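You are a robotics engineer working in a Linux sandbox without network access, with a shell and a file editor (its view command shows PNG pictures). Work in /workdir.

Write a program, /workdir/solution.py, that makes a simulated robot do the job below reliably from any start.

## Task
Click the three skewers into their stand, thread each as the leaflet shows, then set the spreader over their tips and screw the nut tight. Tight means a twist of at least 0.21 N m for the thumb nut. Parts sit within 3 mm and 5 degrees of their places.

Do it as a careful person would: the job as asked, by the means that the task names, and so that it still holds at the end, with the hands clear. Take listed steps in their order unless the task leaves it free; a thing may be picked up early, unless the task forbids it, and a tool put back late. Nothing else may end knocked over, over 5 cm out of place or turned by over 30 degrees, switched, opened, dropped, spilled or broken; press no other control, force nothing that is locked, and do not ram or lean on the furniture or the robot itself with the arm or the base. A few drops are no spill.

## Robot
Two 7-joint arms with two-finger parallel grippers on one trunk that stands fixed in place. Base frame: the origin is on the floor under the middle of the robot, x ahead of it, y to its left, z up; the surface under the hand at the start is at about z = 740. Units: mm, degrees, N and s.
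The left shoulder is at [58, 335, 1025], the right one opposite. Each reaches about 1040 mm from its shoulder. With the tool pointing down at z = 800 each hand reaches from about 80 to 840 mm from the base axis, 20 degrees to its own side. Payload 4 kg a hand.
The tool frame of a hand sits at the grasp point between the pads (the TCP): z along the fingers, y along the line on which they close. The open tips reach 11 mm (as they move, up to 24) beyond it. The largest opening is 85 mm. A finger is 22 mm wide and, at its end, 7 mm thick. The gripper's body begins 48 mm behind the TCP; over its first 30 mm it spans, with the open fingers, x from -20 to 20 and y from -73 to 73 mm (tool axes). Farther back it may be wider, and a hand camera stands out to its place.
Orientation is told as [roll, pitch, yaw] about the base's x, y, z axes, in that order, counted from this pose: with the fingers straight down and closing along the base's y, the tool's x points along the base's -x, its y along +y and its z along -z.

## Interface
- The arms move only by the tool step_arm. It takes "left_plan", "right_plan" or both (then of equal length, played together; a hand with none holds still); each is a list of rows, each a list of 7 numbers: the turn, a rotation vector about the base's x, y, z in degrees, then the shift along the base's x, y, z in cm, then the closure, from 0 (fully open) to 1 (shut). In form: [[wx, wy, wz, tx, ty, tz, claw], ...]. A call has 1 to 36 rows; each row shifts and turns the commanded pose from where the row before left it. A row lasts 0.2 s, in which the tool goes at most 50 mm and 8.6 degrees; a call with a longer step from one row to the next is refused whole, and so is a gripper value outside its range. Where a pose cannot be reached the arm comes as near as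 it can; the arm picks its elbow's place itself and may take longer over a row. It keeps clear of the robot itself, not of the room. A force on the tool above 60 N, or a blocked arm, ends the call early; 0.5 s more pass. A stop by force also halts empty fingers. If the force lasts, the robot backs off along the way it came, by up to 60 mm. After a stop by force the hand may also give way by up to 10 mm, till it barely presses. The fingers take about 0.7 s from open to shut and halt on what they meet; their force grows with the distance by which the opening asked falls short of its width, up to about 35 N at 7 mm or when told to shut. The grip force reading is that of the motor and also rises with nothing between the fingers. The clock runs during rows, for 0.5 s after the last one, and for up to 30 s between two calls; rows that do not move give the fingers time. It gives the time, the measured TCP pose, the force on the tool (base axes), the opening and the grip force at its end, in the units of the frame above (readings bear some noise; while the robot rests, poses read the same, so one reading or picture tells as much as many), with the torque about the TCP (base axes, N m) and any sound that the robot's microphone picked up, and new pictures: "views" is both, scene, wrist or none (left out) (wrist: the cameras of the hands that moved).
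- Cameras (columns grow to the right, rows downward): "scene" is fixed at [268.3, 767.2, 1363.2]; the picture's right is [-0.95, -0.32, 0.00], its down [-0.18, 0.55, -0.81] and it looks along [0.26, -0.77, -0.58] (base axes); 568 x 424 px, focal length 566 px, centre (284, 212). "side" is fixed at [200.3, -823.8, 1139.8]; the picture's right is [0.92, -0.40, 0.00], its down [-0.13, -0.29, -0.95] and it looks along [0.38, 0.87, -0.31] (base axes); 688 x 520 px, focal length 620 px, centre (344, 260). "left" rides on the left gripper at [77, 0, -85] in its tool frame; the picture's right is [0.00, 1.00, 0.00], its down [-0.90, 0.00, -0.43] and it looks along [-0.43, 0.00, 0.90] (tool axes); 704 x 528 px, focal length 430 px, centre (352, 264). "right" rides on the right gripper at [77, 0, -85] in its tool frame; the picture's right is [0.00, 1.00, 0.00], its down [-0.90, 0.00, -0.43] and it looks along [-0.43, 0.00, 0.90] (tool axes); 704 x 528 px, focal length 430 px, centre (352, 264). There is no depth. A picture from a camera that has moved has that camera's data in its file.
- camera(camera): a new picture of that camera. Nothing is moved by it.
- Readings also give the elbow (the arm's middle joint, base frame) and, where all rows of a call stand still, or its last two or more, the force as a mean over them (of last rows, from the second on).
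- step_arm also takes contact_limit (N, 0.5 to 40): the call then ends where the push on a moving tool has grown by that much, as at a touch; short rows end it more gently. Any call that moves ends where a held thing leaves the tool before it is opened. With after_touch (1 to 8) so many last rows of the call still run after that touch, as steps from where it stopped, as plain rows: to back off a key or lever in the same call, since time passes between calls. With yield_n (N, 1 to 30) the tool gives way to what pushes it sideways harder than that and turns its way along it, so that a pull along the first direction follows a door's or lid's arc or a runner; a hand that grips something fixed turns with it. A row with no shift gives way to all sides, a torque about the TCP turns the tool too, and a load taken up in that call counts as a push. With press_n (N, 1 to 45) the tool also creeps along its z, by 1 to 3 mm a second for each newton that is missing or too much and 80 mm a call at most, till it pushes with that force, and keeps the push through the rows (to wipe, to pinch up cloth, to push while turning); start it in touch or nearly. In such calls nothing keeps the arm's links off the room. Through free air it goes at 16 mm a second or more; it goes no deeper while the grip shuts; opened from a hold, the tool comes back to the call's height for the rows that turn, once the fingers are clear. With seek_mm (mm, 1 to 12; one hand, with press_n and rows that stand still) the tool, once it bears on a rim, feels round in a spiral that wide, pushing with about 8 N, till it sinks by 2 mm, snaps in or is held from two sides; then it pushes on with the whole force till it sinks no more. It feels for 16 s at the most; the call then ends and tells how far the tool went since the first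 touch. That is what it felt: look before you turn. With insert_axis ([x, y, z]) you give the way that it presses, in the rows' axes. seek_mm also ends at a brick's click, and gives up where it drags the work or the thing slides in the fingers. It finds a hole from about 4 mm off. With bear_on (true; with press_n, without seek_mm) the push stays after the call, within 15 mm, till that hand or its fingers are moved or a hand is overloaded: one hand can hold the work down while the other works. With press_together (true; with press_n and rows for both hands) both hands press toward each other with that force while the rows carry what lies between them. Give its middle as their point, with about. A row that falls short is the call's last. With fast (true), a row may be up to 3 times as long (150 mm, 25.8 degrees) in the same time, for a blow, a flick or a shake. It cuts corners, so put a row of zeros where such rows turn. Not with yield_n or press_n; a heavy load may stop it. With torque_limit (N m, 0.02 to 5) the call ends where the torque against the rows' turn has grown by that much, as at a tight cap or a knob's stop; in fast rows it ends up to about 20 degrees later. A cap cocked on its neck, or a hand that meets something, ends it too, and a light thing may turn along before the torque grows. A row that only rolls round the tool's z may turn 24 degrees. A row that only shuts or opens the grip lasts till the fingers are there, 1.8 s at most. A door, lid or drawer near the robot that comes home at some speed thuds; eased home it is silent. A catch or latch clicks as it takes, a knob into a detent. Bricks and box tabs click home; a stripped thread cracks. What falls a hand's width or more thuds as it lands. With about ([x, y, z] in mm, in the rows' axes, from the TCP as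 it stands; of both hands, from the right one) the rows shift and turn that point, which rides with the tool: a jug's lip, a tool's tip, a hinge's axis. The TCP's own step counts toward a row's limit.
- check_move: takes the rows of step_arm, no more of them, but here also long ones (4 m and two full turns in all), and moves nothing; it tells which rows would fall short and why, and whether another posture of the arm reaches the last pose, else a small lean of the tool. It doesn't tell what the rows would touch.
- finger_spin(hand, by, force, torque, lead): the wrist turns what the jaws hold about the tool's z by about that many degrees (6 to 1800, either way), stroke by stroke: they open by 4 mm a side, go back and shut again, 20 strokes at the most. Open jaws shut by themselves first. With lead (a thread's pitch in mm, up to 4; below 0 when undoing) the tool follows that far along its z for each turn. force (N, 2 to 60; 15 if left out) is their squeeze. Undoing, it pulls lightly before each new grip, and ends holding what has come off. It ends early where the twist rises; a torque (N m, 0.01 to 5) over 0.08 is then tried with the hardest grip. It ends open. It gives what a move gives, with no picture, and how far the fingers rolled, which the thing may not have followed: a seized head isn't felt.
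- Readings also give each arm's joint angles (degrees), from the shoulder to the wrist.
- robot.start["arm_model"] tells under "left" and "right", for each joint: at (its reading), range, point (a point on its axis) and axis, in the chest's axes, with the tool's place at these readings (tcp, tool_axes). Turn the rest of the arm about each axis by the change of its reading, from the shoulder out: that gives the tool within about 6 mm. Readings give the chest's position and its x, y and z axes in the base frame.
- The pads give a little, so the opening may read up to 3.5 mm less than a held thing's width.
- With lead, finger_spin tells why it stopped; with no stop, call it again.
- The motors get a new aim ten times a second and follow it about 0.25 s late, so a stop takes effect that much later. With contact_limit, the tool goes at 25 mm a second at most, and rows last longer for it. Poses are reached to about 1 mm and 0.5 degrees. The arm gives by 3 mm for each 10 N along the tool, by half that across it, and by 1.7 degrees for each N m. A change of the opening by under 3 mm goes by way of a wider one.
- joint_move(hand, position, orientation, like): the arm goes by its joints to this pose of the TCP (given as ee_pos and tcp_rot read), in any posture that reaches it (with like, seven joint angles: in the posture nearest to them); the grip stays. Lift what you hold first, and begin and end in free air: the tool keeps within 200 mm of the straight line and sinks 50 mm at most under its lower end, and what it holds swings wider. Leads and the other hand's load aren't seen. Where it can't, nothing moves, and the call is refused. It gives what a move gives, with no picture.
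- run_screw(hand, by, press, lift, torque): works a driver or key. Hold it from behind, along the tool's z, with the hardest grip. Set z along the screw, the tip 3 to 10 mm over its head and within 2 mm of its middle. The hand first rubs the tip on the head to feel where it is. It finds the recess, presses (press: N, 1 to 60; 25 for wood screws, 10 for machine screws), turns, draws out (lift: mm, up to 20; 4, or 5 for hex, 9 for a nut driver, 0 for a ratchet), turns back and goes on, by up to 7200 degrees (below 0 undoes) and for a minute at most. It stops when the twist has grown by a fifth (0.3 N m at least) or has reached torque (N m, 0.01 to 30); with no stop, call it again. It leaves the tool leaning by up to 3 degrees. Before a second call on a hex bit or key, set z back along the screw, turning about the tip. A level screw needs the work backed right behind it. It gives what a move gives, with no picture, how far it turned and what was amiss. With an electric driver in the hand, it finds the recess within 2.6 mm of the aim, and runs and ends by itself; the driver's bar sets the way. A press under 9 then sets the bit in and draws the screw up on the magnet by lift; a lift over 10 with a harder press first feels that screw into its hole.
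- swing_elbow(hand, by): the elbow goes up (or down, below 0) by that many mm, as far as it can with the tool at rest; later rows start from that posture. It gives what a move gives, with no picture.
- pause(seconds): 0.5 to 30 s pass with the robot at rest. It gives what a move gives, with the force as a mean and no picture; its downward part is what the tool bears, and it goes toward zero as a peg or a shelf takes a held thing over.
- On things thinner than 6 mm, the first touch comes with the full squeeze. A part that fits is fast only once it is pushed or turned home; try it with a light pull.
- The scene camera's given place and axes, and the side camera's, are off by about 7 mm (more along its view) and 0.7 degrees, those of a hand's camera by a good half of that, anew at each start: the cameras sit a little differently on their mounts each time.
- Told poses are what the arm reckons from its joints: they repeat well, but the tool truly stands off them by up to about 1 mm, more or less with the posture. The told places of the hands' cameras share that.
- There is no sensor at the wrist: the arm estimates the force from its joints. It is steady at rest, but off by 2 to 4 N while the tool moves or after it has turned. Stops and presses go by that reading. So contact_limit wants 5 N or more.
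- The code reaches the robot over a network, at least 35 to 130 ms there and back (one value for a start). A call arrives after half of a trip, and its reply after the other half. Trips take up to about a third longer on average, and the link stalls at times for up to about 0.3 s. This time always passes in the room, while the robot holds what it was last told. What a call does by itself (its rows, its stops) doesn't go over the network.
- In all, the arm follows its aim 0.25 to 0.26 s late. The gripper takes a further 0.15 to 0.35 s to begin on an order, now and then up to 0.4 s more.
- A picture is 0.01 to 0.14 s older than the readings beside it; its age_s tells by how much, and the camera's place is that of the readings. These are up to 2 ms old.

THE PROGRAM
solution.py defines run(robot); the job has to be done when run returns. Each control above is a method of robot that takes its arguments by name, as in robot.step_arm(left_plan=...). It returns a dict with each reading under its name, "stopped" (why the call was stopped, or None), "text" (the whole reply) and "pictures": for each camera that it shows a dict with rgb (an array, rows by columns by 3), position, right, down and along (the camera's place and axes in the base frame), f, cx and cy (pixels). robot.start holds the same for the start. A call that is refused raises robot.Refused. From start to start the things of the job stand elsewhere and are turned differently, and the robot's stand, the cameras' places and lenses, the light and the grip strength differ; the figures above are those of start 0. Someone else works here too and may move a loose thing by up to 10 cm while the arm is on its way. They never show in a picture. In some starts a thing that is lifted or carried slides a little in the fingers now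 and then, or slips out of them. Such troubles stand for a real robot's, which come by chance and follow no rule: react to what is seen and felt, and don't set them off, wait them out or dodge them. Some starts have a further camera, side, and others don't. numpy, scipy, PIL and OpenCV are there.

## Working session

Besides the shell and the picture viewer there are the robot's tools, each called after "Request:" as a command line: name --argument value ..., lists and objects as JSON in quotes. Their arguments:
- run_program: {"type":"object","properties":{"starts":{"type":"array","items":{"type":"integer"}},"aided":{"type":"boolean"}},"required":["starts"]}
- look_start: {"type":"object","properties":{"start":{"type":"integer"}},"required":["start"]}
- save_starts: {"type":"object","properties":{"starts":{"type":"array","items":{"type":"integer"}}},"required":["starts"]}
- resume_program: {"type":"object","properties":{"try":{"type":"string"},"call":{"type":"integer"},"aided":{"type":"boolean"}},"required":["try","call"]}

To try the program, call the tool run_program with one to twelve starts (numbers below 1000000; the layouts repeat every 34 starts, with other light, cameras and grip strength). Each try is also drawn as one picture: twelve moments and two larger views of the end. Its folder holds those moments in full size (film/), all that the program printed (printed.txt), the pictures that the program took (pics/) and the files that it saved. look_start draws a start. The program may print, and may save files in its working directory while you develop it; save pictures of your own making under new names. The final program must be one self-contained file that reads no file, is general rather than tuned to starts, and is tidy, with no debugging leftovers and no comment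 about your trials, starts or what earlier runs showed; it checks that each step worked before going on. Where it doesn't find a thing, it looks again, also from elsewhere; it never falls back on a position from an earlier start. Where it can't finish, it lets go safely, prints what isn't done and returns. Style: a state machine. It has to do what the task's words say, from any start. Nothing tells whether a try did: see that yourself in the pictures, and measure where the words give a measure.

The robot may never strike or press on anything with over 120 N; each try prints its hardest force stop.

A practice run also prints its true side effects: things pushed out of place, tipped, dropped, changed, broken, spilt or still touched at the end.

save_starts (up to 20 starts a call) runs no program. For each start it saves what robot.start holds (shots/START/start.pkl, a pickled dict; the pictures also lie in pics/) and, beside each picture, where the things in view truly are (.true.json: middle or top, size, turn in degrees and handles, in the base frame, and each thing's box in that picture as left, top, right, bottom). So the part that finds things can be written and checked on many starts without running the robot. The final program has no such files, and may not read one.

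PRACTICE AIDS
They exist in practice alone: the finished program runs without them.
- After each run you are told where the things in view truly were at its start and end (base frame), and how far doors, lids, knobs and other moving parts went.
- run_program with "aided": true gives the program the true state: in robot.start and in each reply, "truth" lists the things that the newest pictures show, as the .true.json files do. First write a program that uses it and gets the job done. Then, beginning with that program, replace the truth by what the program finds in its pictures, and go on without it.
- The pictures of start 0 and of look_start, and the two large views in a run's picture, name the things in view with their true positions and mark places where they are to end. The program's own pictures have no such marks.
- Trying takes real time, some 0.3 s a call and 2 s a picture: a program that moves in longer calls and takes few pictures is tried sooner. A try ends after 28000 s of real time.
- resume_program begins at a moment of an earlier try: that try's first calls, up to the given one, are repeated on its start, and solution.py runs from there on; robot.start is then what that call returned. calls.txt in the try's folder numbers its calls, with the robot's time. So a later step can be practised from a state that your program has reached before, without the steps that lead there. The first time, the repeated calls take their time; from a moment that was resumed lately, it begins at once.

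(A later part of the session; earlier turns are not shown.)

Request:
run_program --starts '[1,4,17,18,20,22,23,28,30,31,32,33]' --aided true

```text
start 1: the program ran to its end; ended at 61 s after 28 calls; force stops 0; side effects: none; picture: runs/008_start1/film.png
truly, at the start (base frame, mm): skewer stand middle [631.0, 50.0, 817.0], turned -90.0 degrees; sausage round middle [613.0, 185.0, 756.0], turned -173.0 degrees; sausage round middle [589.0, 277.0, 755.0], turned 119.0 degrees; sausage round middle [467.0, 209.0, 750.0], turned 177.0 degrees; green pepper square middle [454.0, 75.0, 745.0], turned 99.0 degrees; green pepper square middle [487.0, 325.0, 745.0], turned -70.0 degrees; green pepper square middle [677.0, 184.0, 751.0], turned -81.0 degrees; curled shrimp middle [582.0, -219.0, 747.0], turned 29.0 degrees; curled shrimp middle [649.0, -235.0, 747.0], turned 66.0 degrees; curled shrimp middle [554.0, -97.0, 753.0], turned -92.0 degrees; red onion square middle [792.0, -269.0, 746.0], turned -35.0 degrees; red onion square middle [505.0, -277.0, 746.0], turned -107.0 degrees; red onion square middle [464.0, -145.0, 746.0], turned 166.0 degrees; cherry tomato middle [720.0, -208.0, 752.0], turned -177.0 degrees; cherry tomato middle [455.0, 5.0, 752.0], turned 143.0 degrees; cherry tomato middle [630.0, -70.0, 758.0], turned 52.0 degrees
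truly, at the end (base frame, mm): skewer stand middle [631.0, 50.0, 817.0], turned -90.0 degrees; sausage round middle [613.0, 185.0, 756.0], turned -173.0 degrees; sausage round middle [589.0, 277.0, 755.0], turned 119.0 degrees; sausage round middle [467.0, 209.0, 750.0], turned 177.0 degrees; green pepper square middle [454.0, 75.0, 745.0], turned 99.0 degrees; green pepper square middle [487.0, 325.0, 745.0], turned -70.0 degrees; green pepper square middle [677.0, 184.0, 751.0], turned -81.0 degrees; curled shrimp middle [582.0, -219.0, 747.0], turned 29.0 degrees; curled shrimp middle [649.0, -235.0, 747.0], turned 66.0 degrees; curled shrimp middle [554.0, -97.0, 753.0], turned -92.0 degrees; red onion square middle [792.0, -269.0, 746.0], turned -35.0 degrees; red onion square middle [505.0, -277.0, 746.0], turned -107.0 degrees; red onion square middle [464.0, -145.0, 746.0], turned 166.0 degrees; cherry tomato middle [720.0, -208.0, 752.0], turned -177.0 degrees; cherry tomato middle [455.0, 5.0, 752.0], turned 143.0 degrees; cherry tomato middle [630.0, -70.0, 758.0], turned 52.0 degrees

start 4: the program ran to its end; ended at 64 s after 32 calls; force stops 0; side effects: none; picture: runs/008_start4/film.png
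truly, at the start (base frame, mm): skewer stand middle [631.0, 100.0, 817.0], turned -90.0 degrees; sausage round middle [428.0, 170.0, 750.0], turned -98.0 degrees; sausage round middle [609.0, 221.0, 756.0], turned 37.0 degrees; sausage round middle [532.0, 334.0, 754.0], turned 76.0 degrees; green pepper square middle [628.0, 315.0, 751.0], turned -112.0 degrees; green pepper square middle [685.0, 329.0, 749.0], turned 73.0 degrees; green pepper square middle [455.0, 311.0, 745.0], turned 160.0 degrees; curled shrimp middle [708.0, -62.0, 753.0], turned 22.0 degrees; curled shrimp middle [622.0, -206.0, 747.0], turned -96.0 degrees; curled shrimp middle [487.0, -123.0, 747.0], turned -82.0 degrees; red onion square middle [674.0, 225.0, 752.0], turned 152.0 degrees; red onion square middle [484.0, 50.0, 746.0], turned 63.0 degrees; red onion square middle [457.0, -27.0, 746.0], turned -147.0 degrees; cherry tomato middle [417.0, 70.0, 752.0], turned 54.0 degrees; cherry tomato middle [554.0, -96.0, 758.0], turned 125.0 degrees; cherry tomato middle [741.0, -173.0, 752.0], turned 38.0 degrees
truly, at the end (base frame, mm): skewer stand middle [631.0, 100.0, 817.0], turned -90.0 degrees; sausage round middle [428.0, 170.0, 750.0], turned -98.0 degrees; sausage round middle [609.0, 221.0, 756.0], turned 37.0 degrees; sausage round middle [532.0, 334.0, 754.0], turned 76.0 degrees; green pepper square middle [628.0, 315.0, 751.0], turned -112.0 degrees; green pepper square middle [685.0, 329.0, 749.0], turned 73.0 degrees; green pepper square middle [455.0, 311.0, 745.0], turned 160.0 degrees; curled shrimp middle [708.0, -62.0, 753.0], turned 22.0 degrees; curled shrimp middle [622.0, -206.0, 747.0], turned -96.0 degrees; curled shrimp middle [487.0, -123.0, 747.0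], turned -82.0 degrees; red onion square middle [674.0, 225.0, 752.0], turned 152.0 degrees; red onion square middle [484.0, 50.0, 746.0], turned 63.0 degrees; red onion square middle [457.0, -27.0, 746.0], turned -147.0 degrees; cherry tomato middle [417.0, 70.0, 752.0], turned 54.0 degrees; cherry tomato middle [554.0, -96.0, 758.0], turned 125.0 degrees; cherry tomato middle [741.0, -173.0, 752.0], turned 38.0 degrees

start 17: the program ran to its end; ended at 56 s after 28 calls; force stops 0; side effects: none; picture: runs/008_start17/film.png
truly, at the start (base frame, mm): skewer stand middle [584.0, 53.0, 817.0], turned -91.0 degrees; sausage round middle [366.0, 74.0, 750.0], turned -128.0 degrees; sausage round middle [598.0, 234.0, 756.0], turned -66.0 degrees; sausage round middle [449.0, 66.0, 750.0], turned 18.0 degrees; green pepper square middle [514.0, 282.0, 749.0], turned -85.0 degrees; green pepper square middle [402.0, 330.0, 745.0], turned 11.0 degrees; green pepper square middle [561.0, 176.0, 751.0], turned -76.0 degrees; curled shrimp middle [753.0, -226.0, 747.0], turned 117.0 degrees; curled shrimp middle [364.0, -6.0, 747.0], turned -163.0 degrees; curled shrimp middle [435.0, -75.0, 747.0], turned 65.0 degrees; red onion square middle [715.0, -75.0, 752.0], turned 106.0 degrees; red onion square middle [847.0, -229.0, 746.0], turned -58.0 degrees; red onion square middle [698.0, -156.0, 752.0], turned 166.0 degrees; cherry tomato middle [650.0, -89.0, 758.0], turned 43.0 degrees; cherry tomato middle [487.0, -253.0, 752.0], turned -20.0 degrees; cherry tomato middle [690.0, -215.0, 752.0], turned -169.0 degrees
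truly, at the end (base frame, mm): skewer stand middle [584.0, 53.0, 817.0], turned -91.0 degrees; sausage round middle [366.0, 74.0, 750.0], turned -128.0 degrees; sausage round middle [598.0, 234.0, 756.0], turned -66.0 degrees; sausage round middle [449.0, 66.0, 750.0], turned 18.0 degrees; green pepper square middle [514.0, 282.0, 749.0], turned -85.0 degrees; green pepper square middle [402.0, 330.0, 745.0], turned 11.0 degrees; green pepper square middle [561.0, 176.0, 751.0], turned -76.0 degrees; curled shrimp middle [753.0, -226.0, 747.0], turned 117.0 degrees; curled shrimp middle [364.0, -6.0, 747.0], turned -163.0 degrees; curled shrimp middle [435.0, -75.0, 747.0], turned 65.0 degrees; red onion square middle [715.0, -75.0, 752.0], turned 106.0 degrees; red onion square middle [847.0, -229.0, 746.0], turned -58.0 degrees; red onion square middle [698.0, -156.0, 752.0], turned 166.0 degrees; cherry tomato middle [650.0, -89.0, 758.0], turned 43.0 degrees; cherry tomato middle [487.0, -253.0, 752.0], turned -20.0 degrees; cherry tomato middle [690.0, -215.0, 752.0], turned -169.0 degrees

start 18: the program ran to its end; ended at 59 s after 30 calls; force stops 0; side effects: none; picture: runs/008_start18/film.png
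truly, at the start (base frame, mm): skewer stand middle [581.0, 50.0, 817.0], turned -90.0 degrees; sausage round middle [418.0, 296.0, 750.0], turned 47.0 degrees; sausage round middle [341.0, -54.0, 750.0], turned -139.0 degrees; sausage round middle [420.0, 36.0, 750.0], turned 82.0 degrees; green pepper square middle [367.0, 156.0, 745.0], turned 155.0 degrees; green pepper square middle [627.0, 246.0, 751.0], turned -90.0 degrees; green pepper square middle [627.0, 184.0, 751.0], turned -81.0 degrees; curled shrimp middle [441.0, 108.0, 747.0], turned -145.0 degrees; curled shrimp middle [620.0, -279.0, 747.0], turned -128.0 degrees; curled shrimp middle [409.0, -64.0, 747.0], turned -109.0 degrees; red onion square middle [679.0, -209.0, 746.0], turned -45.0 degrees; red onion square middle [623.0, -72.0, 752.0], turned 125.0 degrees; red onion square middle [613.0, -204.0, 746.0], turned -44.0 degrees; cherry tomato middle [504.0, -210.0, 754.0], turned 40.0 degrees; cherry tomato middle [548.0, -75.0, 758.0], turned -1.0 degrees; cherry tomato middle [726.0, -267.0, 752.0], turned 103.0 degrees
truly, at the end (base frame, mm): skewer stand middle [581.0, 50.0, 817.0], turned -90.0 degrees; sausage round middle [418.0, 296.0, 750.0], turned 47.0 degrees; sausage round middle [341.0, -54.0, 750.0], turned -139.0 degrees; sausage round middle [420.0, 36.0, 750.0], turned 82.0 degrees; green pepper square middle [367.0, 156.0, 745.0], turned 155.0 degrees; green pepper square middle [627.0, 246.0, 751.0], turned -90.0 degrees; green pepper square middle [627.0, 184.0, 751.0], turned -81.0 degrees; curled shrimp middle [441.0, 108.0, 747.0], turned -145.0 degrees; curled shrimp middle [620.0, -279.0, 747.0], turned -128.0 degrees; curled shrimp middle [409.0, -64.0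, 747.0], turned -109.0 degrees; red onion square middle [679.0, -209.0, 746.0], turned -45.0 degrees; red onion square middle [623.0, -72.0, 752.0], turned 125.0 degrees; red onion square middle [613.0, -204.0, 746.0], turned -44.0 degrees; cherry tomato middle [504.0, -210.0, 754.0], turned 40.0 degrees; cherry tomato middle [548.0, -75.0, 758.0], turned -1.0 degrees; cherry tomato middle [726.0, -267.0, 752.0], turned 103.0 degrees

start 20: the program ran to its end; ended at 65 s after 32 calls; force stops 0; side effects: none; picture: runs/008_start20/film.png
truly, at the start (base frame, mm): skewer stand middle [581.0, 0.0, 817.0], turned -90.0 degrees; sausage round middle [398.0, 143.0, 750.0], turned 81.0 degrees; sausage round middle [398.0, -53.0, 750.0], turned -167.0 degrees; sausage round middle [502.0, 119.0, 756.0], turned 114.0 degrees; green pepper square middle [566.0, 190.0, 751.0], turned -150.0 degrees; green pepper square middle [627.0, 196.0, 751.0], turned -90.0 degrees; green pepper square middle [483.0, 198.0, 751.0], turned 160.0 degrees; curled shrimp middle [423.0, -291.0, 747.0], turned -30.0 degrees; curled shrimp middle [753.0, -199.0, 753.0], turned 0.0 degrees; curled shrimp middle [541.0, -258.0, 747.0], turned 152.0 degrees; red onion square middle [447.0, 32.0, 746.0], turned 28.0 degrees; red onion square middle [716.0, -305.0, 746.0], turned -179.0 degrees; red onion square middle [469.0, -223.0, 751.0], turned 61.0 degrees; cherry tomato middle [582.0, -175.0, 758.0], turned 7.0 degrees; cherry tomato middle [671.0, -132.0, 758.0], turned -125.0 degrees; cherry tomato middle [760.0, -128.0, 758.0], turned -79.0 degrees
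truly, at the end (base frame, mm): skewer stand middle [581.0, 0.0, 817.0], turned -90.0 degrees; sausage round middle [398.0, 143.0, 750.0], turned 81.0 degrees; sausage round middle [398.0, -53.0, 750.0], turned -167.0 degrees; sausage round middle [502.0, 119.0, 756.0], turned 114.0 degrees; green pepper square middle [566.0, 190.0, 751.0], turned -150.0 degrees; green pepper square middle [627.0, 196.0, 751.0], turned -90.0 degrees; green pepper square middle [483.0, 198.0, 751.0], turned 160.0 degrees; curled shrimp middle [423.0, -291.0, 747.0], turned -30.0 degrees; curled shrimp middle [753.0, -199.0, 753.0], turned 0.0 degrees; curled shrimp middle [541.0, -258.0, 747.0], turned 152.0 degrees; red onion square middle [447.0, 32.0, 746.0], turned 28.0 degrees; red onion square middle [716.0, -305.0, 746.0], turned -179.0 degrees; red onion square middle [469.0, -223.0, 751.0], turned 61.0 degrees; cherry tomato middle [582.0, -175.0, 758.0], turned 7.0 degrees; cherry tomato middle [671.0, -132.0, 758.0], turned -125.0 degrees; cherry tomato middle [760.0, -128.0, 758.0], turned -79.0 degrees

start 22: the program ran to its end; ended at 60 s after 30 calls; force stops 0; side effects: none; picture: runs/008_start22/film.png
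truly, at the start (base frame, mm): skewer stand middle [631.0, 50.0, 817.0], turned -90.0 degrees; sausage round middle [736.0, 179.0, 756.0], turned -162.0 degrees; sausage round middle [408.0, 261.0, 750.0], turned 156.0 degrees; sausage round middle [544.0, 204.0, 756.0], turned 21.0 degrees; green pepper square middle [612.0, 214.0, 751.0], turned -10.0 degrees; green pepper square middle [729.0, 234.0, 751.0], turned 2.0 degrees; green pepper square middle [793.0, -82.0, 751.0], turned 175.0 degrees; curled shrimp middle [544.0, -151.0, 753.0], turned 173.0 degrees; curled shrimp middle [595.0, -232.0, 747.0], turned 47.0 degrees; curled shrimp middle [403.0, -64.0, 747.0], turned -136.0 degrees; red onion square middle [615.0, -146.0, 752.0], turned -99.0 degrees; red onion square middle [717.0, -67.0, 752.0], turned 67.0 degrees; red onion square middle [538.0, -63.0, 752.0], turned -3.0 degrees; cherry tomato middle [466.0, -230.0, 752.0], turned -149.0 degrees; cherry tomato middle [676.0, -252.0, 752.0], turned -154.0 degrees; cherry tomato middle [749.0, -268.0, 752.0], turned -34.0 degrees
truly, at the end (base frame, mm): skewer stand middle [631.0, 50.0, 817.0], turned -90.0 degrees; sausage round middle [736.0, 179.0, 756.0], turned -162.0 degrees; sausage round middle [408.0, 261.0, 750.0], turned 156.0 degrees; sausage round middle [544.0, 204.0, 756.0], turned 21.0 degrees; green pepper square middle [612.0, 214.0, 751.0], turned -10.0 degrees; green pepper square middle [729.0, 234.0, 751.0], turned 2.0 degrees; green pepper square middle [793.0, -82.0, 751.0], turned 175.0 degrees; curled shrimp middle [544.0, -151.0, 753.0], turned 173.0 degrees; curled shrimp middle [595.0, -232.0, 747.0], turned 47.0 degrees; curled shrimp middle [403.0, -64.0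, 747.0], turned -136.0 degrees; red onion square middle [658.0, -117.0, 752.0], turned -100.0 degrees; red onion square middle [717.0, -67.0, 752.0], turned 67.0 degrees; red onion square middle [538.0, -63.0, 752.0], turned -3.0 degrees; cherry tomato middle [466.0, -230.0, 752.0], turned -149.0 degrees; cherry tomato middle [676.0, -252.0, 752.0], turned -154.0 degrees; cherry tomato middle [749.0, -268.0, 752.0], turned -34.0 degrees

start 23: the program ran to its end; ended at 58 s after 28 calls; force stops 0; side effects: none; picture: runs/008_start23/film.png
truly, at the start (base frame, mm): skewer stand middle [631.0, 0.0, 817.0], turned -90.0 degrees; sausage round middle [474.0, 78.0, 750.0], turned -97.0 degrees; sausage round middle [449.0, 208.0, 750.0], turned -147.0 degrees; sausage round middle [539.0, 193.0, 756.0], turned -167.0 degrees; green pepper square middle [563.0, 128.0, 751.0], turned -7.0 degrees; green pepper square middle [638.0, 188.0, 751.0], turned -30.0 degrees; green pepper square middle [683.0, 124.0, 751.0], turned 55.0 degrees; curled shrimp middle [425.0, -46.0, 747.0], turned 151.0 degrees; curled shrimp middle [459.0, -211.0, 747.0], turned -155.0 degrees; curled shrimp middle [504.0, -3.0, 747.0], turned -138.0 degrees; red onion square middle [517.0, -309.0, 746.0], turned 83.0 degrees; red onion square middle [611.0, -298.0, 746.0], turned 130.0 degrees; red onion square middle [596.0, -239.0, 750.0], turned -127.0 degrees; cherry tomato middle [732.0, -196.0, 758.0], turned -105.0 degrees; cherry tomato middle [581.0, -121.0, 758.0], turned -165.0 degrees; cherry tomato middle [830.0, -249.0, 752.0], turned 69.0 degrees
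truly, at the end (base frame, mm): skewer stand middle [631.0, 0.0, 817.0], turned -90.0 degrees; sausage round middle [474.0, 78.0, 750.0], turned -97.0 degrees; sausage round middle [449.0, 208.0, 750.0], turned -147.0 degrees; sausage round middle [539.0, 193.0, 756.0], turned -167.0 degrees; green pepper square middle [563.0, 128.0, 751.0], turned -7.0 degrees; green pepper square middle [638.0, 188.0, 751.0], turned -30.0 degrees; green pepper square middle [683.0, 124.0, 751.0], turned 55.0 degrees; curled shrimp middle [425.0, -46.0, 747.0], turned 151.0 degrees; curled shrimp middle [459.0, -211.0, 747.0], turned -155.0 degrees; curled shrimp middle [504.0, -3.0, 747.0], turned -138.0 degrees; red onion square middle [517.0, -309.0, 746.0], turned 83.0 degrees; red onion square middle [611.0, -298.0, 746.0], turned 130.0 degrees; red onion square middle [596.0, -239.0, 750.0], turned -127.0 degrees; cherry tomato middle [732.0, -196.0, 758.0], turned -105.0 degrees; cherry tomato middle [581.0, -121.0, 758.0], turned -165.0 degrees; cherry tomato middle [830.0, -249.0, 752.0], turned 69.0 degrees

start 28: the program ran to its end; ended at 62 s after 32 calls; force stops 0; side effects: none; picture: runs/008_start28/film.png
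truly, at the start (base frame, mm): skewer stand middle [545.0, 2.0, 817.0], turned -1.0 degrees; sausage round middle [402.0, 2.0, 750.0], turned 173.0 degrees; sausage round middle [626.0, 150.0, 756.0], turned -53.0 degrees; sausage round middle [531.0, 212.0, 756.0], turned -61.0 degrees; green pepper square middle [417.0, -59.0, 745.0], turned -133.0 degrees; green pepper square middle [337.0, 244.0, 745.0], turned 149.0 degrees; green pepper square middle [408.0, 134.0, 745.0], turned 69.0 degrees; curled shrimp middle [495.0, -267.0, 747.0], turned -92.0 degrees; curled shrimp middle [562.0, -190.0, 753.0], turned 112.0 degrees; curled shrimp middle [417.0, -145.0, 747.0], turned 157.0 degrees; red onion square middle [567.0, -132.0, 752.0], turned -55.0 degrees; red onion square middle [505.0, -165.0, 752.0], turned -10.0 degrees; red onion square middle [564.0, -311.0, 746.0], turned -138.0 degrees; cherry tomato middle [524.0, 150.0, 758.0], turned 21.0 degrees; cherry tomato middle [731.0, -310.0, 752.0], turned -36.0 degrees; cherry tomato middle [647.0, -286.0, 752.0], turned 75.0 degrees
truly, at the end (base frame, mm): skewer stand middle [545.0, 2.0, 817.0], turned -1.0 degrees; sausage round middle [402.0, 2.0, 750.0], turned 173.0 degrees; sausage round middle [626.0, 150.0, 756.0], turned -53.0 degrees; sausage round middle [531.0, 212.0, 756.0], turned -61.0 degrees; green pepper square middle [417.0, -59.0, 745.0], turned -133.0 degrees; green pepper square middle [337.0, 244.0, 745.0], turned 149.0 degrees; green pepper square middle [408.0, 134.0, 745.0], turned 69.0 degrees; curled shrimp middle [495.0, -267.0, 747.0], turned -92.0 degrees; curled shrimp middle [562.0, -190.0, 753.0], turned 112.0 degrees; curled shrimp middle [417.0, -145.0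, 747.0], turned 157.0 degrees; red onion square middle [567.0, -132.0, 752.0], turned -55.0 degrees; red onion square middle [505.0, -165.0, 752.0], turned -10.0 degrees; red onion square middle [564.0, -311.0, 746.0], turned -138.0 degrees; cherry tomato middle [524.0, 150.0, 758.0], turned 21.0 degrees; cherry tomato middle [738.0, -375.0, 752.0], turned -42.0 degrees; cherry tomato middle [647.0, -286.0, 752.0], turned 75.0 degrees

start 30: the program ran to its end; ended at 63 s after 32 calls; force stops 0; side effects: none; picture: runs/008_start30/film.png
truly, at the start (base frame, mm): skewer stand middle [631.0, 0.0, 817.0], turned -90.0 degrees; sausage round middle [521.0, 217.0, 755.0], turned -23.0 degrees; sausage round middle [507.0, 152.0, 750.0], turned -62.0 degrees; sausage round middle [587.0, 221.0, 756.0], turned -150.0 degrees; green pepper square middle [551.0, -120.0, 751.0], turned -63.0 degrees; green pepper square middle [677.0, 196.0, 751.0], turned -90.0 degrees; green pepper square middle [677.0, 134.0, 751.0], turned -81.0 degrees; curled shrimp middle [392.0, -81.0, 747.0], turned 79.0 degrees; curled shrimp middle [442.0, 28.0, 747.0], turned -100.0 degrees; curled shrimp middle [593.0, -177.0, 753.0], turned 168.0 degrees; red onion square middle [567.0, -297.0, 746.0], turned -127.0 degrees; red onion square middle [794.0, -185.0, 752.0], turned 161.0 degrees; red onion square middle [718.0, -201.0, 752.0], turned 86.0 degrees; cherry tomato middle [502.0, 22.0, 752.0], turned 84.0 degrees; cherry tomato middle [814.0, -275.0, 752.0], turned 70.0 degrees; cherry tomato middle [534.0, -220.0, 758.0], turned 36.0 degrees
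truly, at the end (base frame, mm): skewer stand middle [631.0, 0.0, 817.0], turned -90.0 degrees; sausage round middle [521.0, 217.0, 755.0], turned -23.0 degrees; sausage round middle [507.0, 152.0, 750.0], turned -62.0 degrees; sausage round middle [587.0, 221.0, 756.0], turned -150.0 degrees; green pepper square middle [551.0, -120.0, 751.0], turned -63.0 degrees; green pepper square middle [677.0, 196.0, 751.0], turned -90.0 degrees; green pepper square middle [677.0, 134.0, 751.0], turned -81.0 degrees; curled shrimp middle [392.0, -81.0, 747.0], turned 79.0 degrees; curled shrimp middle [442.0, 28.0, 747.0], turned -100.0 degrees; curled shrimp middle [593.0, -177.0, 753.0], turned 168.0 degrees; red onion square middle [567.0, -297.0, 746.0], turned -127.0 degrees; red onion square middle [794.0, -185.0, 752.0], turned 161.0 degrees; red onion square middle [718.0, -201.0, 752.0], turned 86.0 degrees; cherry tomato middle [502.0, 22.0, 752.0], turned 84.0 degrees; cherry tomato middle [814.0, -275.0, 752.0], turned 70.0 degrees; cherry tomato middle [534.0, -220.0, 758.0], turned 36.0 degrees

start 31: the program ran to its end; ended at 53 s after 28 calls; force stops 0; side effects: none; picture: runs/008_start31/film.png
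truly, at the start (base frame, mm): skewer stand middle [631.0, 50.0, 817.0], turned -90.0 degrees; sausage round middle [551.0, 285.0, 756.0], turned -95.0 degrees; sausage round middle [478.0, 335.0, 750.0], turned -70.0 degrees; sausage round middle [509.0, 167.0, 755.0], turned -106.0 degrees; green pepper square middle [439.0, 185.0, 745.0], turned 122.0 degrees; green pepper square middle [635.0, 271.0, 751.0], turned 10.0 degrees; green pepper square middle [602.0, 195.0, 751.0], turned 70.0 degrees; curled shrimp middle [748.0, -299.0, 747.0], turned 67.0 degrees; curled shrimp middle [443.0, 83.0, 747.0], turned -156.0 degrees; curled shrimp middle [515.0, -88.0, 750.0], turned -171.0 degrees; red onion square middle [639.0, -161.0, 752.0], turned -7.0 degrees; red onion square middle [533.0, -144.0, 752.0], turned -98.0 degrees; red onion square middle [637.0, -237.0, 746.0], turned 73.0 degrees; cherry tomato middle [555.0, -228.0, 752.0], turned 149.0 degrees; cherry tomato middle [805.0, -131.0, 758.0], turned -105.0 degrees; cherry tomato middle [689.0, -123.0, 758.0], turned -170.0 degrees
truly, at the end (base frame, mm): skewer stand middle [631.0, 50.0, 817.0], turned -90.0 degrees; sausage round middle [551.0, 285.0, 756.0], turned -95.0 degrees; sausage round middle [478.0, 335.0, 750.0], turned -70.0 degrees; sausage round middle [509.0, 167.0, 755.0], turned -106.0 degrees; green pepper square middle [439.0, 185.0, 745.0], turned 122.0 degrees; green pepper square middle [635.0, 271.0, 751.0], turned 10.0 degrees; green pepper square middle [602.0, 195.0, 751.0], turned 70.0 degrees; curled shrimp middle [748.0, -299.0, 747.0], turned 67.0 degrees; curled shrimp middle [443.0, 83.0, 747.0], turned -156.0 degrees; curled shrimp middle [515.0, -88.0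, 750.0], turned -171.0 degrees; red onion square middle [639.0, -161.0, 752.0], turned -7.0 degrees; red onion square middle [533.0, -144.0, 752.0], turned -98.0 degrees; red onion square middle [637.0, -237.0, 746.0], turned 73.0 degrees; cherry tomato middle [555.0, -228.0, 752.0], turned 149.0 degrees; cherry tomato middle [805.0, -131.0, 758.0], turned -105.0 degrees; cherry tomato middle [689.0, -123.0, 758.0], turned -170.0 degrees

start 32: the program ran to its end; ended at 60 s after 30 calls; force stops 0; side effects: none; picture: runs/008_start32/film.png
truly, at the start (base frame, mm): skewer stand middle [585.0, 95.0, 817.0], turned -90.0 degrees; sausage round middle [506.0, 322.0, 755.0], turned 112.0 degrees; sausage round middle [386.0, 306.0, 750.0], turned -11.0 degrees; sausage round middle [386.0, 121.0, 750.0], turned -104.0 degrees; green pepper square middle [521.0, 238.0, 751.0], turned 172.0 degrees; green pepper square middle [612.0, 295.0, 751.0], turned -87.0 degrees; green pepper square middle [615.0, 233.0, 751.0], turned -78.0 degrees; curled shrimp middle [507.0, -215.0, 747.0], turned -177.0 degrees; curled shrimp middle [370.0, -97.0, 747.0], turned -129.0 degrees; curled shrimp middle [447.0, 49.0, 747.0], turned -81.0 degrees; red onion square middle [425.0, 177.0, 746.0], turned 83.0 degrees; red onion square middle [366.0, -16.0, 746.0], turned -3.0 degrees; red onion square middle [564.0, -95.0, 752.0], turned -169.0 degrees; cherry tomato middle [507.0, -40.0, 758.0], turned 31.0 degrees; cherry tomato middle [647.0, -196.0, 752.0], turned -101.0 degrees; cherry tomato middle [669.0, -146.0, 754.0], turned 0.0 degrees
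truly, at the end (base frame, mm): skewer stand middle [585.0, 95.0, 817.0], turned -90.0 degrees; sausage round middle [506.0, 322.0, 755.0], turned 112.0 degrees; sausage round middle [386.0, 306.0, 750.0], turned -11.0 degrees; sausage round middle [386.0, 121.0, 750.0], turned -104.0 degrees; green pepper square middle [521.0, 238.0, 751.0], turned 172.0 degrees; green pepper square middle [612.0, 295.0, 751.0], turned -87.0 degrees; green pepper square middle [615.0, 233.0, 751.0], turned -78.0 degrees; curled shrimp middle [507.0, -215.0, 747.0], turned -177.0 degrees; curled shrimp middle [370.0, -97.0, 747.0], turned -129.0 degrees; curled shrimp middle [447.0, 49.0, 747.0], turned -81.0 degrees; red onion square middle [425.0, 177.0, 746.0], turned 83.0 degrees; red onion square middle [366.0, -16.0, 746.0], turned -3.0 degrees; red onion square middle [564.0, -95.0, 752.0], turned -169.0 degrees; cherry tomato middle [507.0, -40.0, 758.0], turned 31.0 degrees; cherry tomato middle [647.0, -196.0, 752.0], turned -101.0 degrees; cherry tomato middle [669.0, -146.0, 754.0], turned 0.0 degrees

start 33: the program ran to its end; ended at 58 s after 30 calls; force stops 0; side effects: none; picture: runs/008_start33/film.png
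truly, at the start (base frame, mm): skewer stand middle [581.0, 0.0, 817.0], turned -90.0 degrees; sausage round middle [635.0, 175.0, 756.0], turned 46.0 degrees; sausage round middle [421.0, -32.0, 750.0], turned 110.0 degrees; sausage round middle [396.0, 72.0, 750.0], turned -36.0 degrees; green pepper square middle [572.0, 190.0, 751.0], turned -89.0 degrees; green pepper square middle [430.0, 234.0, 745.0], turned -3.0 degrees; green pepper square middle [313.0, 55.0, 745.0], turned 39.0 degrees; curled shrimp middle [617.0, -134.0, 753.0], turned 69.0 degrees; curled shrimp middle [510.0, -294.0, 747.0], turned -96.0 degrees; curled shrimp middle [420.0, -102.0, 747.0], turned -167.0 degrees; red onion square middle [422.0, -216.0, 746.0], turned -25.0 degrees; red onion square middle [813.0, -298.0, 746.0], turned 160.0 degrees; red onion square middle [529.0, 117.0, 752.0], turned -77.0 degrees; cherry tomato middle [504.0, -186.0, 758.0], turned -9.0 degrees; cherry tomato middle [674.0, -246.0, 754.0], turned -2.0 degrees; cherry tomato middle [671.0, -298.0, 752.0], turned 173.0 degrees
truly, at the end (base frame, mm): skewer stand middle [581.0, 0.0, 817.0], turned -90.0 degrees; sausage round middle [635.0, 175.0, 756.0], turned 46.0 degrees; sausage round middle [421.0, -32.0, 750.0], turned 110.0 degrees; sausage round middle [396.0, 72.0, 750.0], turned -36.0 degrees; green pepper square middle [572.0, 190.0, 751.0], turned -89.0 degrees; green pepper square middle [430.0, 234.0, 745.0], turned -3.0 degrees; green pepper square middle [313.0, 55.0, 745.0], turned 39.0 degrees; curled shrimp middle [617.0, -134.0, 753.0], turned 69.0 degrees; curled shrimp middle [510.0, -294.0, 747.0], turned -96.0 degrees; curled shrimp middle [420.0, -102.0, 747.0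], turned -167.0 degrees; red onion square middle [422.0, -216.0, 746.0], turned -25.0 degrees; red onion square middle [813.0, -298.0, 746.0], turned 160.0 degrees; red onion square middle [529.0, 117.0, 752.0], turned -77.0 degrees; cherry tomato middle [504.0, -186.0, 758.0], turned -9.0 degrees; cherry tomato middle [674.0, -246.0, 754.0], turned -2.0 degrees; cherry tomato middle [671.0, -298.0, 752.0], turned 173.0 degrees
```

```bash
cd /workdir; du -sh runs/008*; grep -h '{' runs/008*/log.txt | cut -c1-250 | head
```

```text
32M	runs/008_start1
31M	runs/008_start17
34M	runs/008_start18
34M	runs/008_start20
34M	runs/008_start22
31M	runs/008_start23
33M	runs/008_start28
35M	runs/008_start30
31M	runs/008_start31
32M	runs/008_start32
33M	runs/008_start33
38M	runs/008_start4
```

```bash
cd /workdir && ls && cat dev/lib0.py && cat dev/e6.py && ls runs
```

```text
dev
pics
runs
shots
solution.py
start0
view
import numpy as np, cv2, time
from scipy.spatial.transform import Rotation as Rot
LOG=open('log.txt','w')
R0=np.diag([-1.,1.,-1.])
def rot(r=0,p=0,y=0): return Rot.from_euler('xyz',[r,p,y],degrees=True).as_matrix()@R0
CAM=np.array([77.,0,-85])
class Bot:
    def __init__(s,robot):
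        s.r=robot; s.last=robot.start; s.claw={h:float(np.clip(1-robot.start[h+'_opening']/85,0,1)) for h in('left','right')}
    def pos(s,h): return np.array(s.last[h+'_ee_pos'],float)
    def R(s,h): return rot(*s.last[h+'_tcp_rot'])
    def rows(s,h,p,R=None,claw=None,step=45,hold=0):
        d=np.array(p,float)-s.pos(h)
        w=Rot.from_matrix(R@s.R(h).T).as_rotvec(degrees=True) if R is not None else np.zeros(3)
        n=int(max(1,np.ceil(np.linalg.norm(d)/step),np.ceil(np.linalg.norm(w)/8.4)))
        if claw is not None: s.claw[h]=claw
        return [[*map(float,w/n),*map(float,d/n/10),s.claw[h]] for i in range(n)]+[[0,0,0,0,0,0,s.claw[h]]]*hold
    def step(s,h,rows,**k):
        s.last=s.r.step_arm(**{h+'_plan':rows},**k); s.show(h); return s.last
    def show(s,h):
        l=s.last
        print(l['time'],h[0],l[h+'_ee_pos'],'F',l[h+'_contact_force'],'op',l[h+'_opening'],{k[:40]:str(v)[:150] for k,v in l.items() if not k.startswith(('left_','right_','chest')) and 'joints allow' not in k and k not in('time','text','pictures','stopped','truth')} or '',file=LOG,flush=True)
    def go(s,h,p,R=None,claw=None,step=45,hold=0,**k):
        return s.step(h,s.rows(h,p,R,claw,step,hold),**k)
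    def cam(s,c):
        r=s.r.camera(camera=c); return r['pictures'][c]
    def camgo(s,h,c,R,**k):
        return s.go(h,np.array(c)-R@CAM,R,hold=1,views='wrist',**k)
def ht(h,t): return Rot.from_euler('yz',[-t,h],degrees=True).as_matrix()@np.diag([1.,-1,-1])
def roll_over(b):
    n=22; P={}
    for h,sg in(('left',1),('right',-1)):
        d=np.array([430,sg*330,1030])-b.pos(h)
        P[h+'_plan']=[[0,0,sg*180/n,*map(float,d/n/10),0]]*n
    b.last=b.r.step_arm(**P)

def align(a,b):
    return Rot.align_vectors([b],[a])[0].as_matrix()
def path(b,h,pts,claw=None,hold=1,**k):
    if claw is not None: b.claw[h]=claw
    p,R=b.pos(h),b.R(h);rows=[]
    for q,Q,st in pts:
        d=np.array(q,float)-p;w=Rot.from_matrix(Q@R.T).as_rotvec(degrees=True)
        n=int(max(1,np.ceil(np.linalg.norm(d)/st),np.ceil(np.linalg.norm(w)/8.4)))
        rows+=[[*map(float,w/n),*map(float,d/n/10),b.claw[h]]]*n;p,R=np.array(q,float),Q
    rows+=[[0,0,0,0,0,0,b.claw[h]]]*hold
    while len(rows)>36: b.step(h,rows[:30]);rows=rows[30:]
    return b.step(h,rows,**k)
import pickle
def both(b,goals,**k):
    P={h:b.rows(h,np.array(c)-R@CAM,R) for h,(c,R) in goals.items()};n=max(map(len,P.values()))+1
    b.last=b.r.step_arm(**{h+'_plan':r+[[0]*6+[b.claw[h]]]*(n-len(r)) for h,r in P.items()},**k);b.show('left');b.show('right');return b.last
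def run(robot):
    b=Bot(robot); Z=np.array([0,0,1.]); D=[]
    T=robot.start['truth']
    def keep(tag,r):
        for h,p in r['pictures'].items():
            if h in('left','right'):
                q=dict(p);q['rgb']=cv2.imencode('.png',p['rgb'])[1]
                D.append(dict(tag=tag,hand=h,pic=q,read={k:v for k,v in r.items() if k not in('pictures','text')}))
    keep('start',robot.start)
    roll_over(b)
    for x in(340,510,680): keep('survey',both(b,{'left':([x,190,1180],ht(0,25)),'right':([x,-230,1180],ht(0,25))},views='wrist'))
    S=np.array(T[0]['centre'][:2]+[740.])
    food=T[1:]
    for h,sg in(('left',1),('right',-1)):
        o='right' if sg>0 else 'left'
        b.go(o,[400,-sg*420,1030],ht(0,10))
        path(b,h,[(np.r_[b.pos(h)[:2],1030],b.R(h),45)])
        keep('stand',b.camgo(h,S+[50,sg*70,330],ht(-sg*20,22)))
        keep('stand',b.camgo(h,S+[-90,sg*30,320],ht(0,38)))
        mine=[t for t in food if (t['centre'][1]-S[1]+40)*sg>0]
        mine.sort(key=lambda t:-t['tilt']-5*('shrimp' in t['name']))
        pick=[];
        for t in mine:
            if t['tilt'] or 'shrimp' in t['name'] or t['name'] not in [p['name'] for p in pick]: pick.append(t)
        for t in pick:
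            c=np.array(t['centre']);d=c[:2]-[58,sg*335];hd=np.degrees(np.arctan2(d[1],d[0]))
            tl=max(12,np.degrees(np.arcsin(np.clip((np.linalg.norm(d)-660)/309,0,.8))))
            R=ht(hd,tl)
            keep(('high',t),path(b,h,[(np.r_[b.pos(h)[:2],935],b.R(h),45),(np.r_[c[:2]-40*d/np.linalg.norm(d),935],R,45)],views='wrist',claw=.3))
            near=np.linalg.norm(c[:2]-S[:2])<125 or np.linalg.norm(c[:2]-S[:2]-[140,-20])<130
            f=c[:2]+70*d/np.linalg.norm(d)
            keep(('low',t),path(b,h,[(np.r_[c[:2]+5*d/np.linalg.norm(d),850 if near else 820],R,45)],views='wrist'))
        path(b,h,[(np.r_[b.pos(h)[:2],1000],b.R(h),45)],claw=0)
    pickle.dump((T,D),open('data.pkl','wb'))
003_start0
004_start0
005_start0
006_start34
006_start68
007_start102
007_start136
007_start34
007_start68
008_start1
008_start17
008_start18
008_start20
008_start22
008_start23
008_start28
008_start30
008_start31
008_start32
008_start33
008_start4
```

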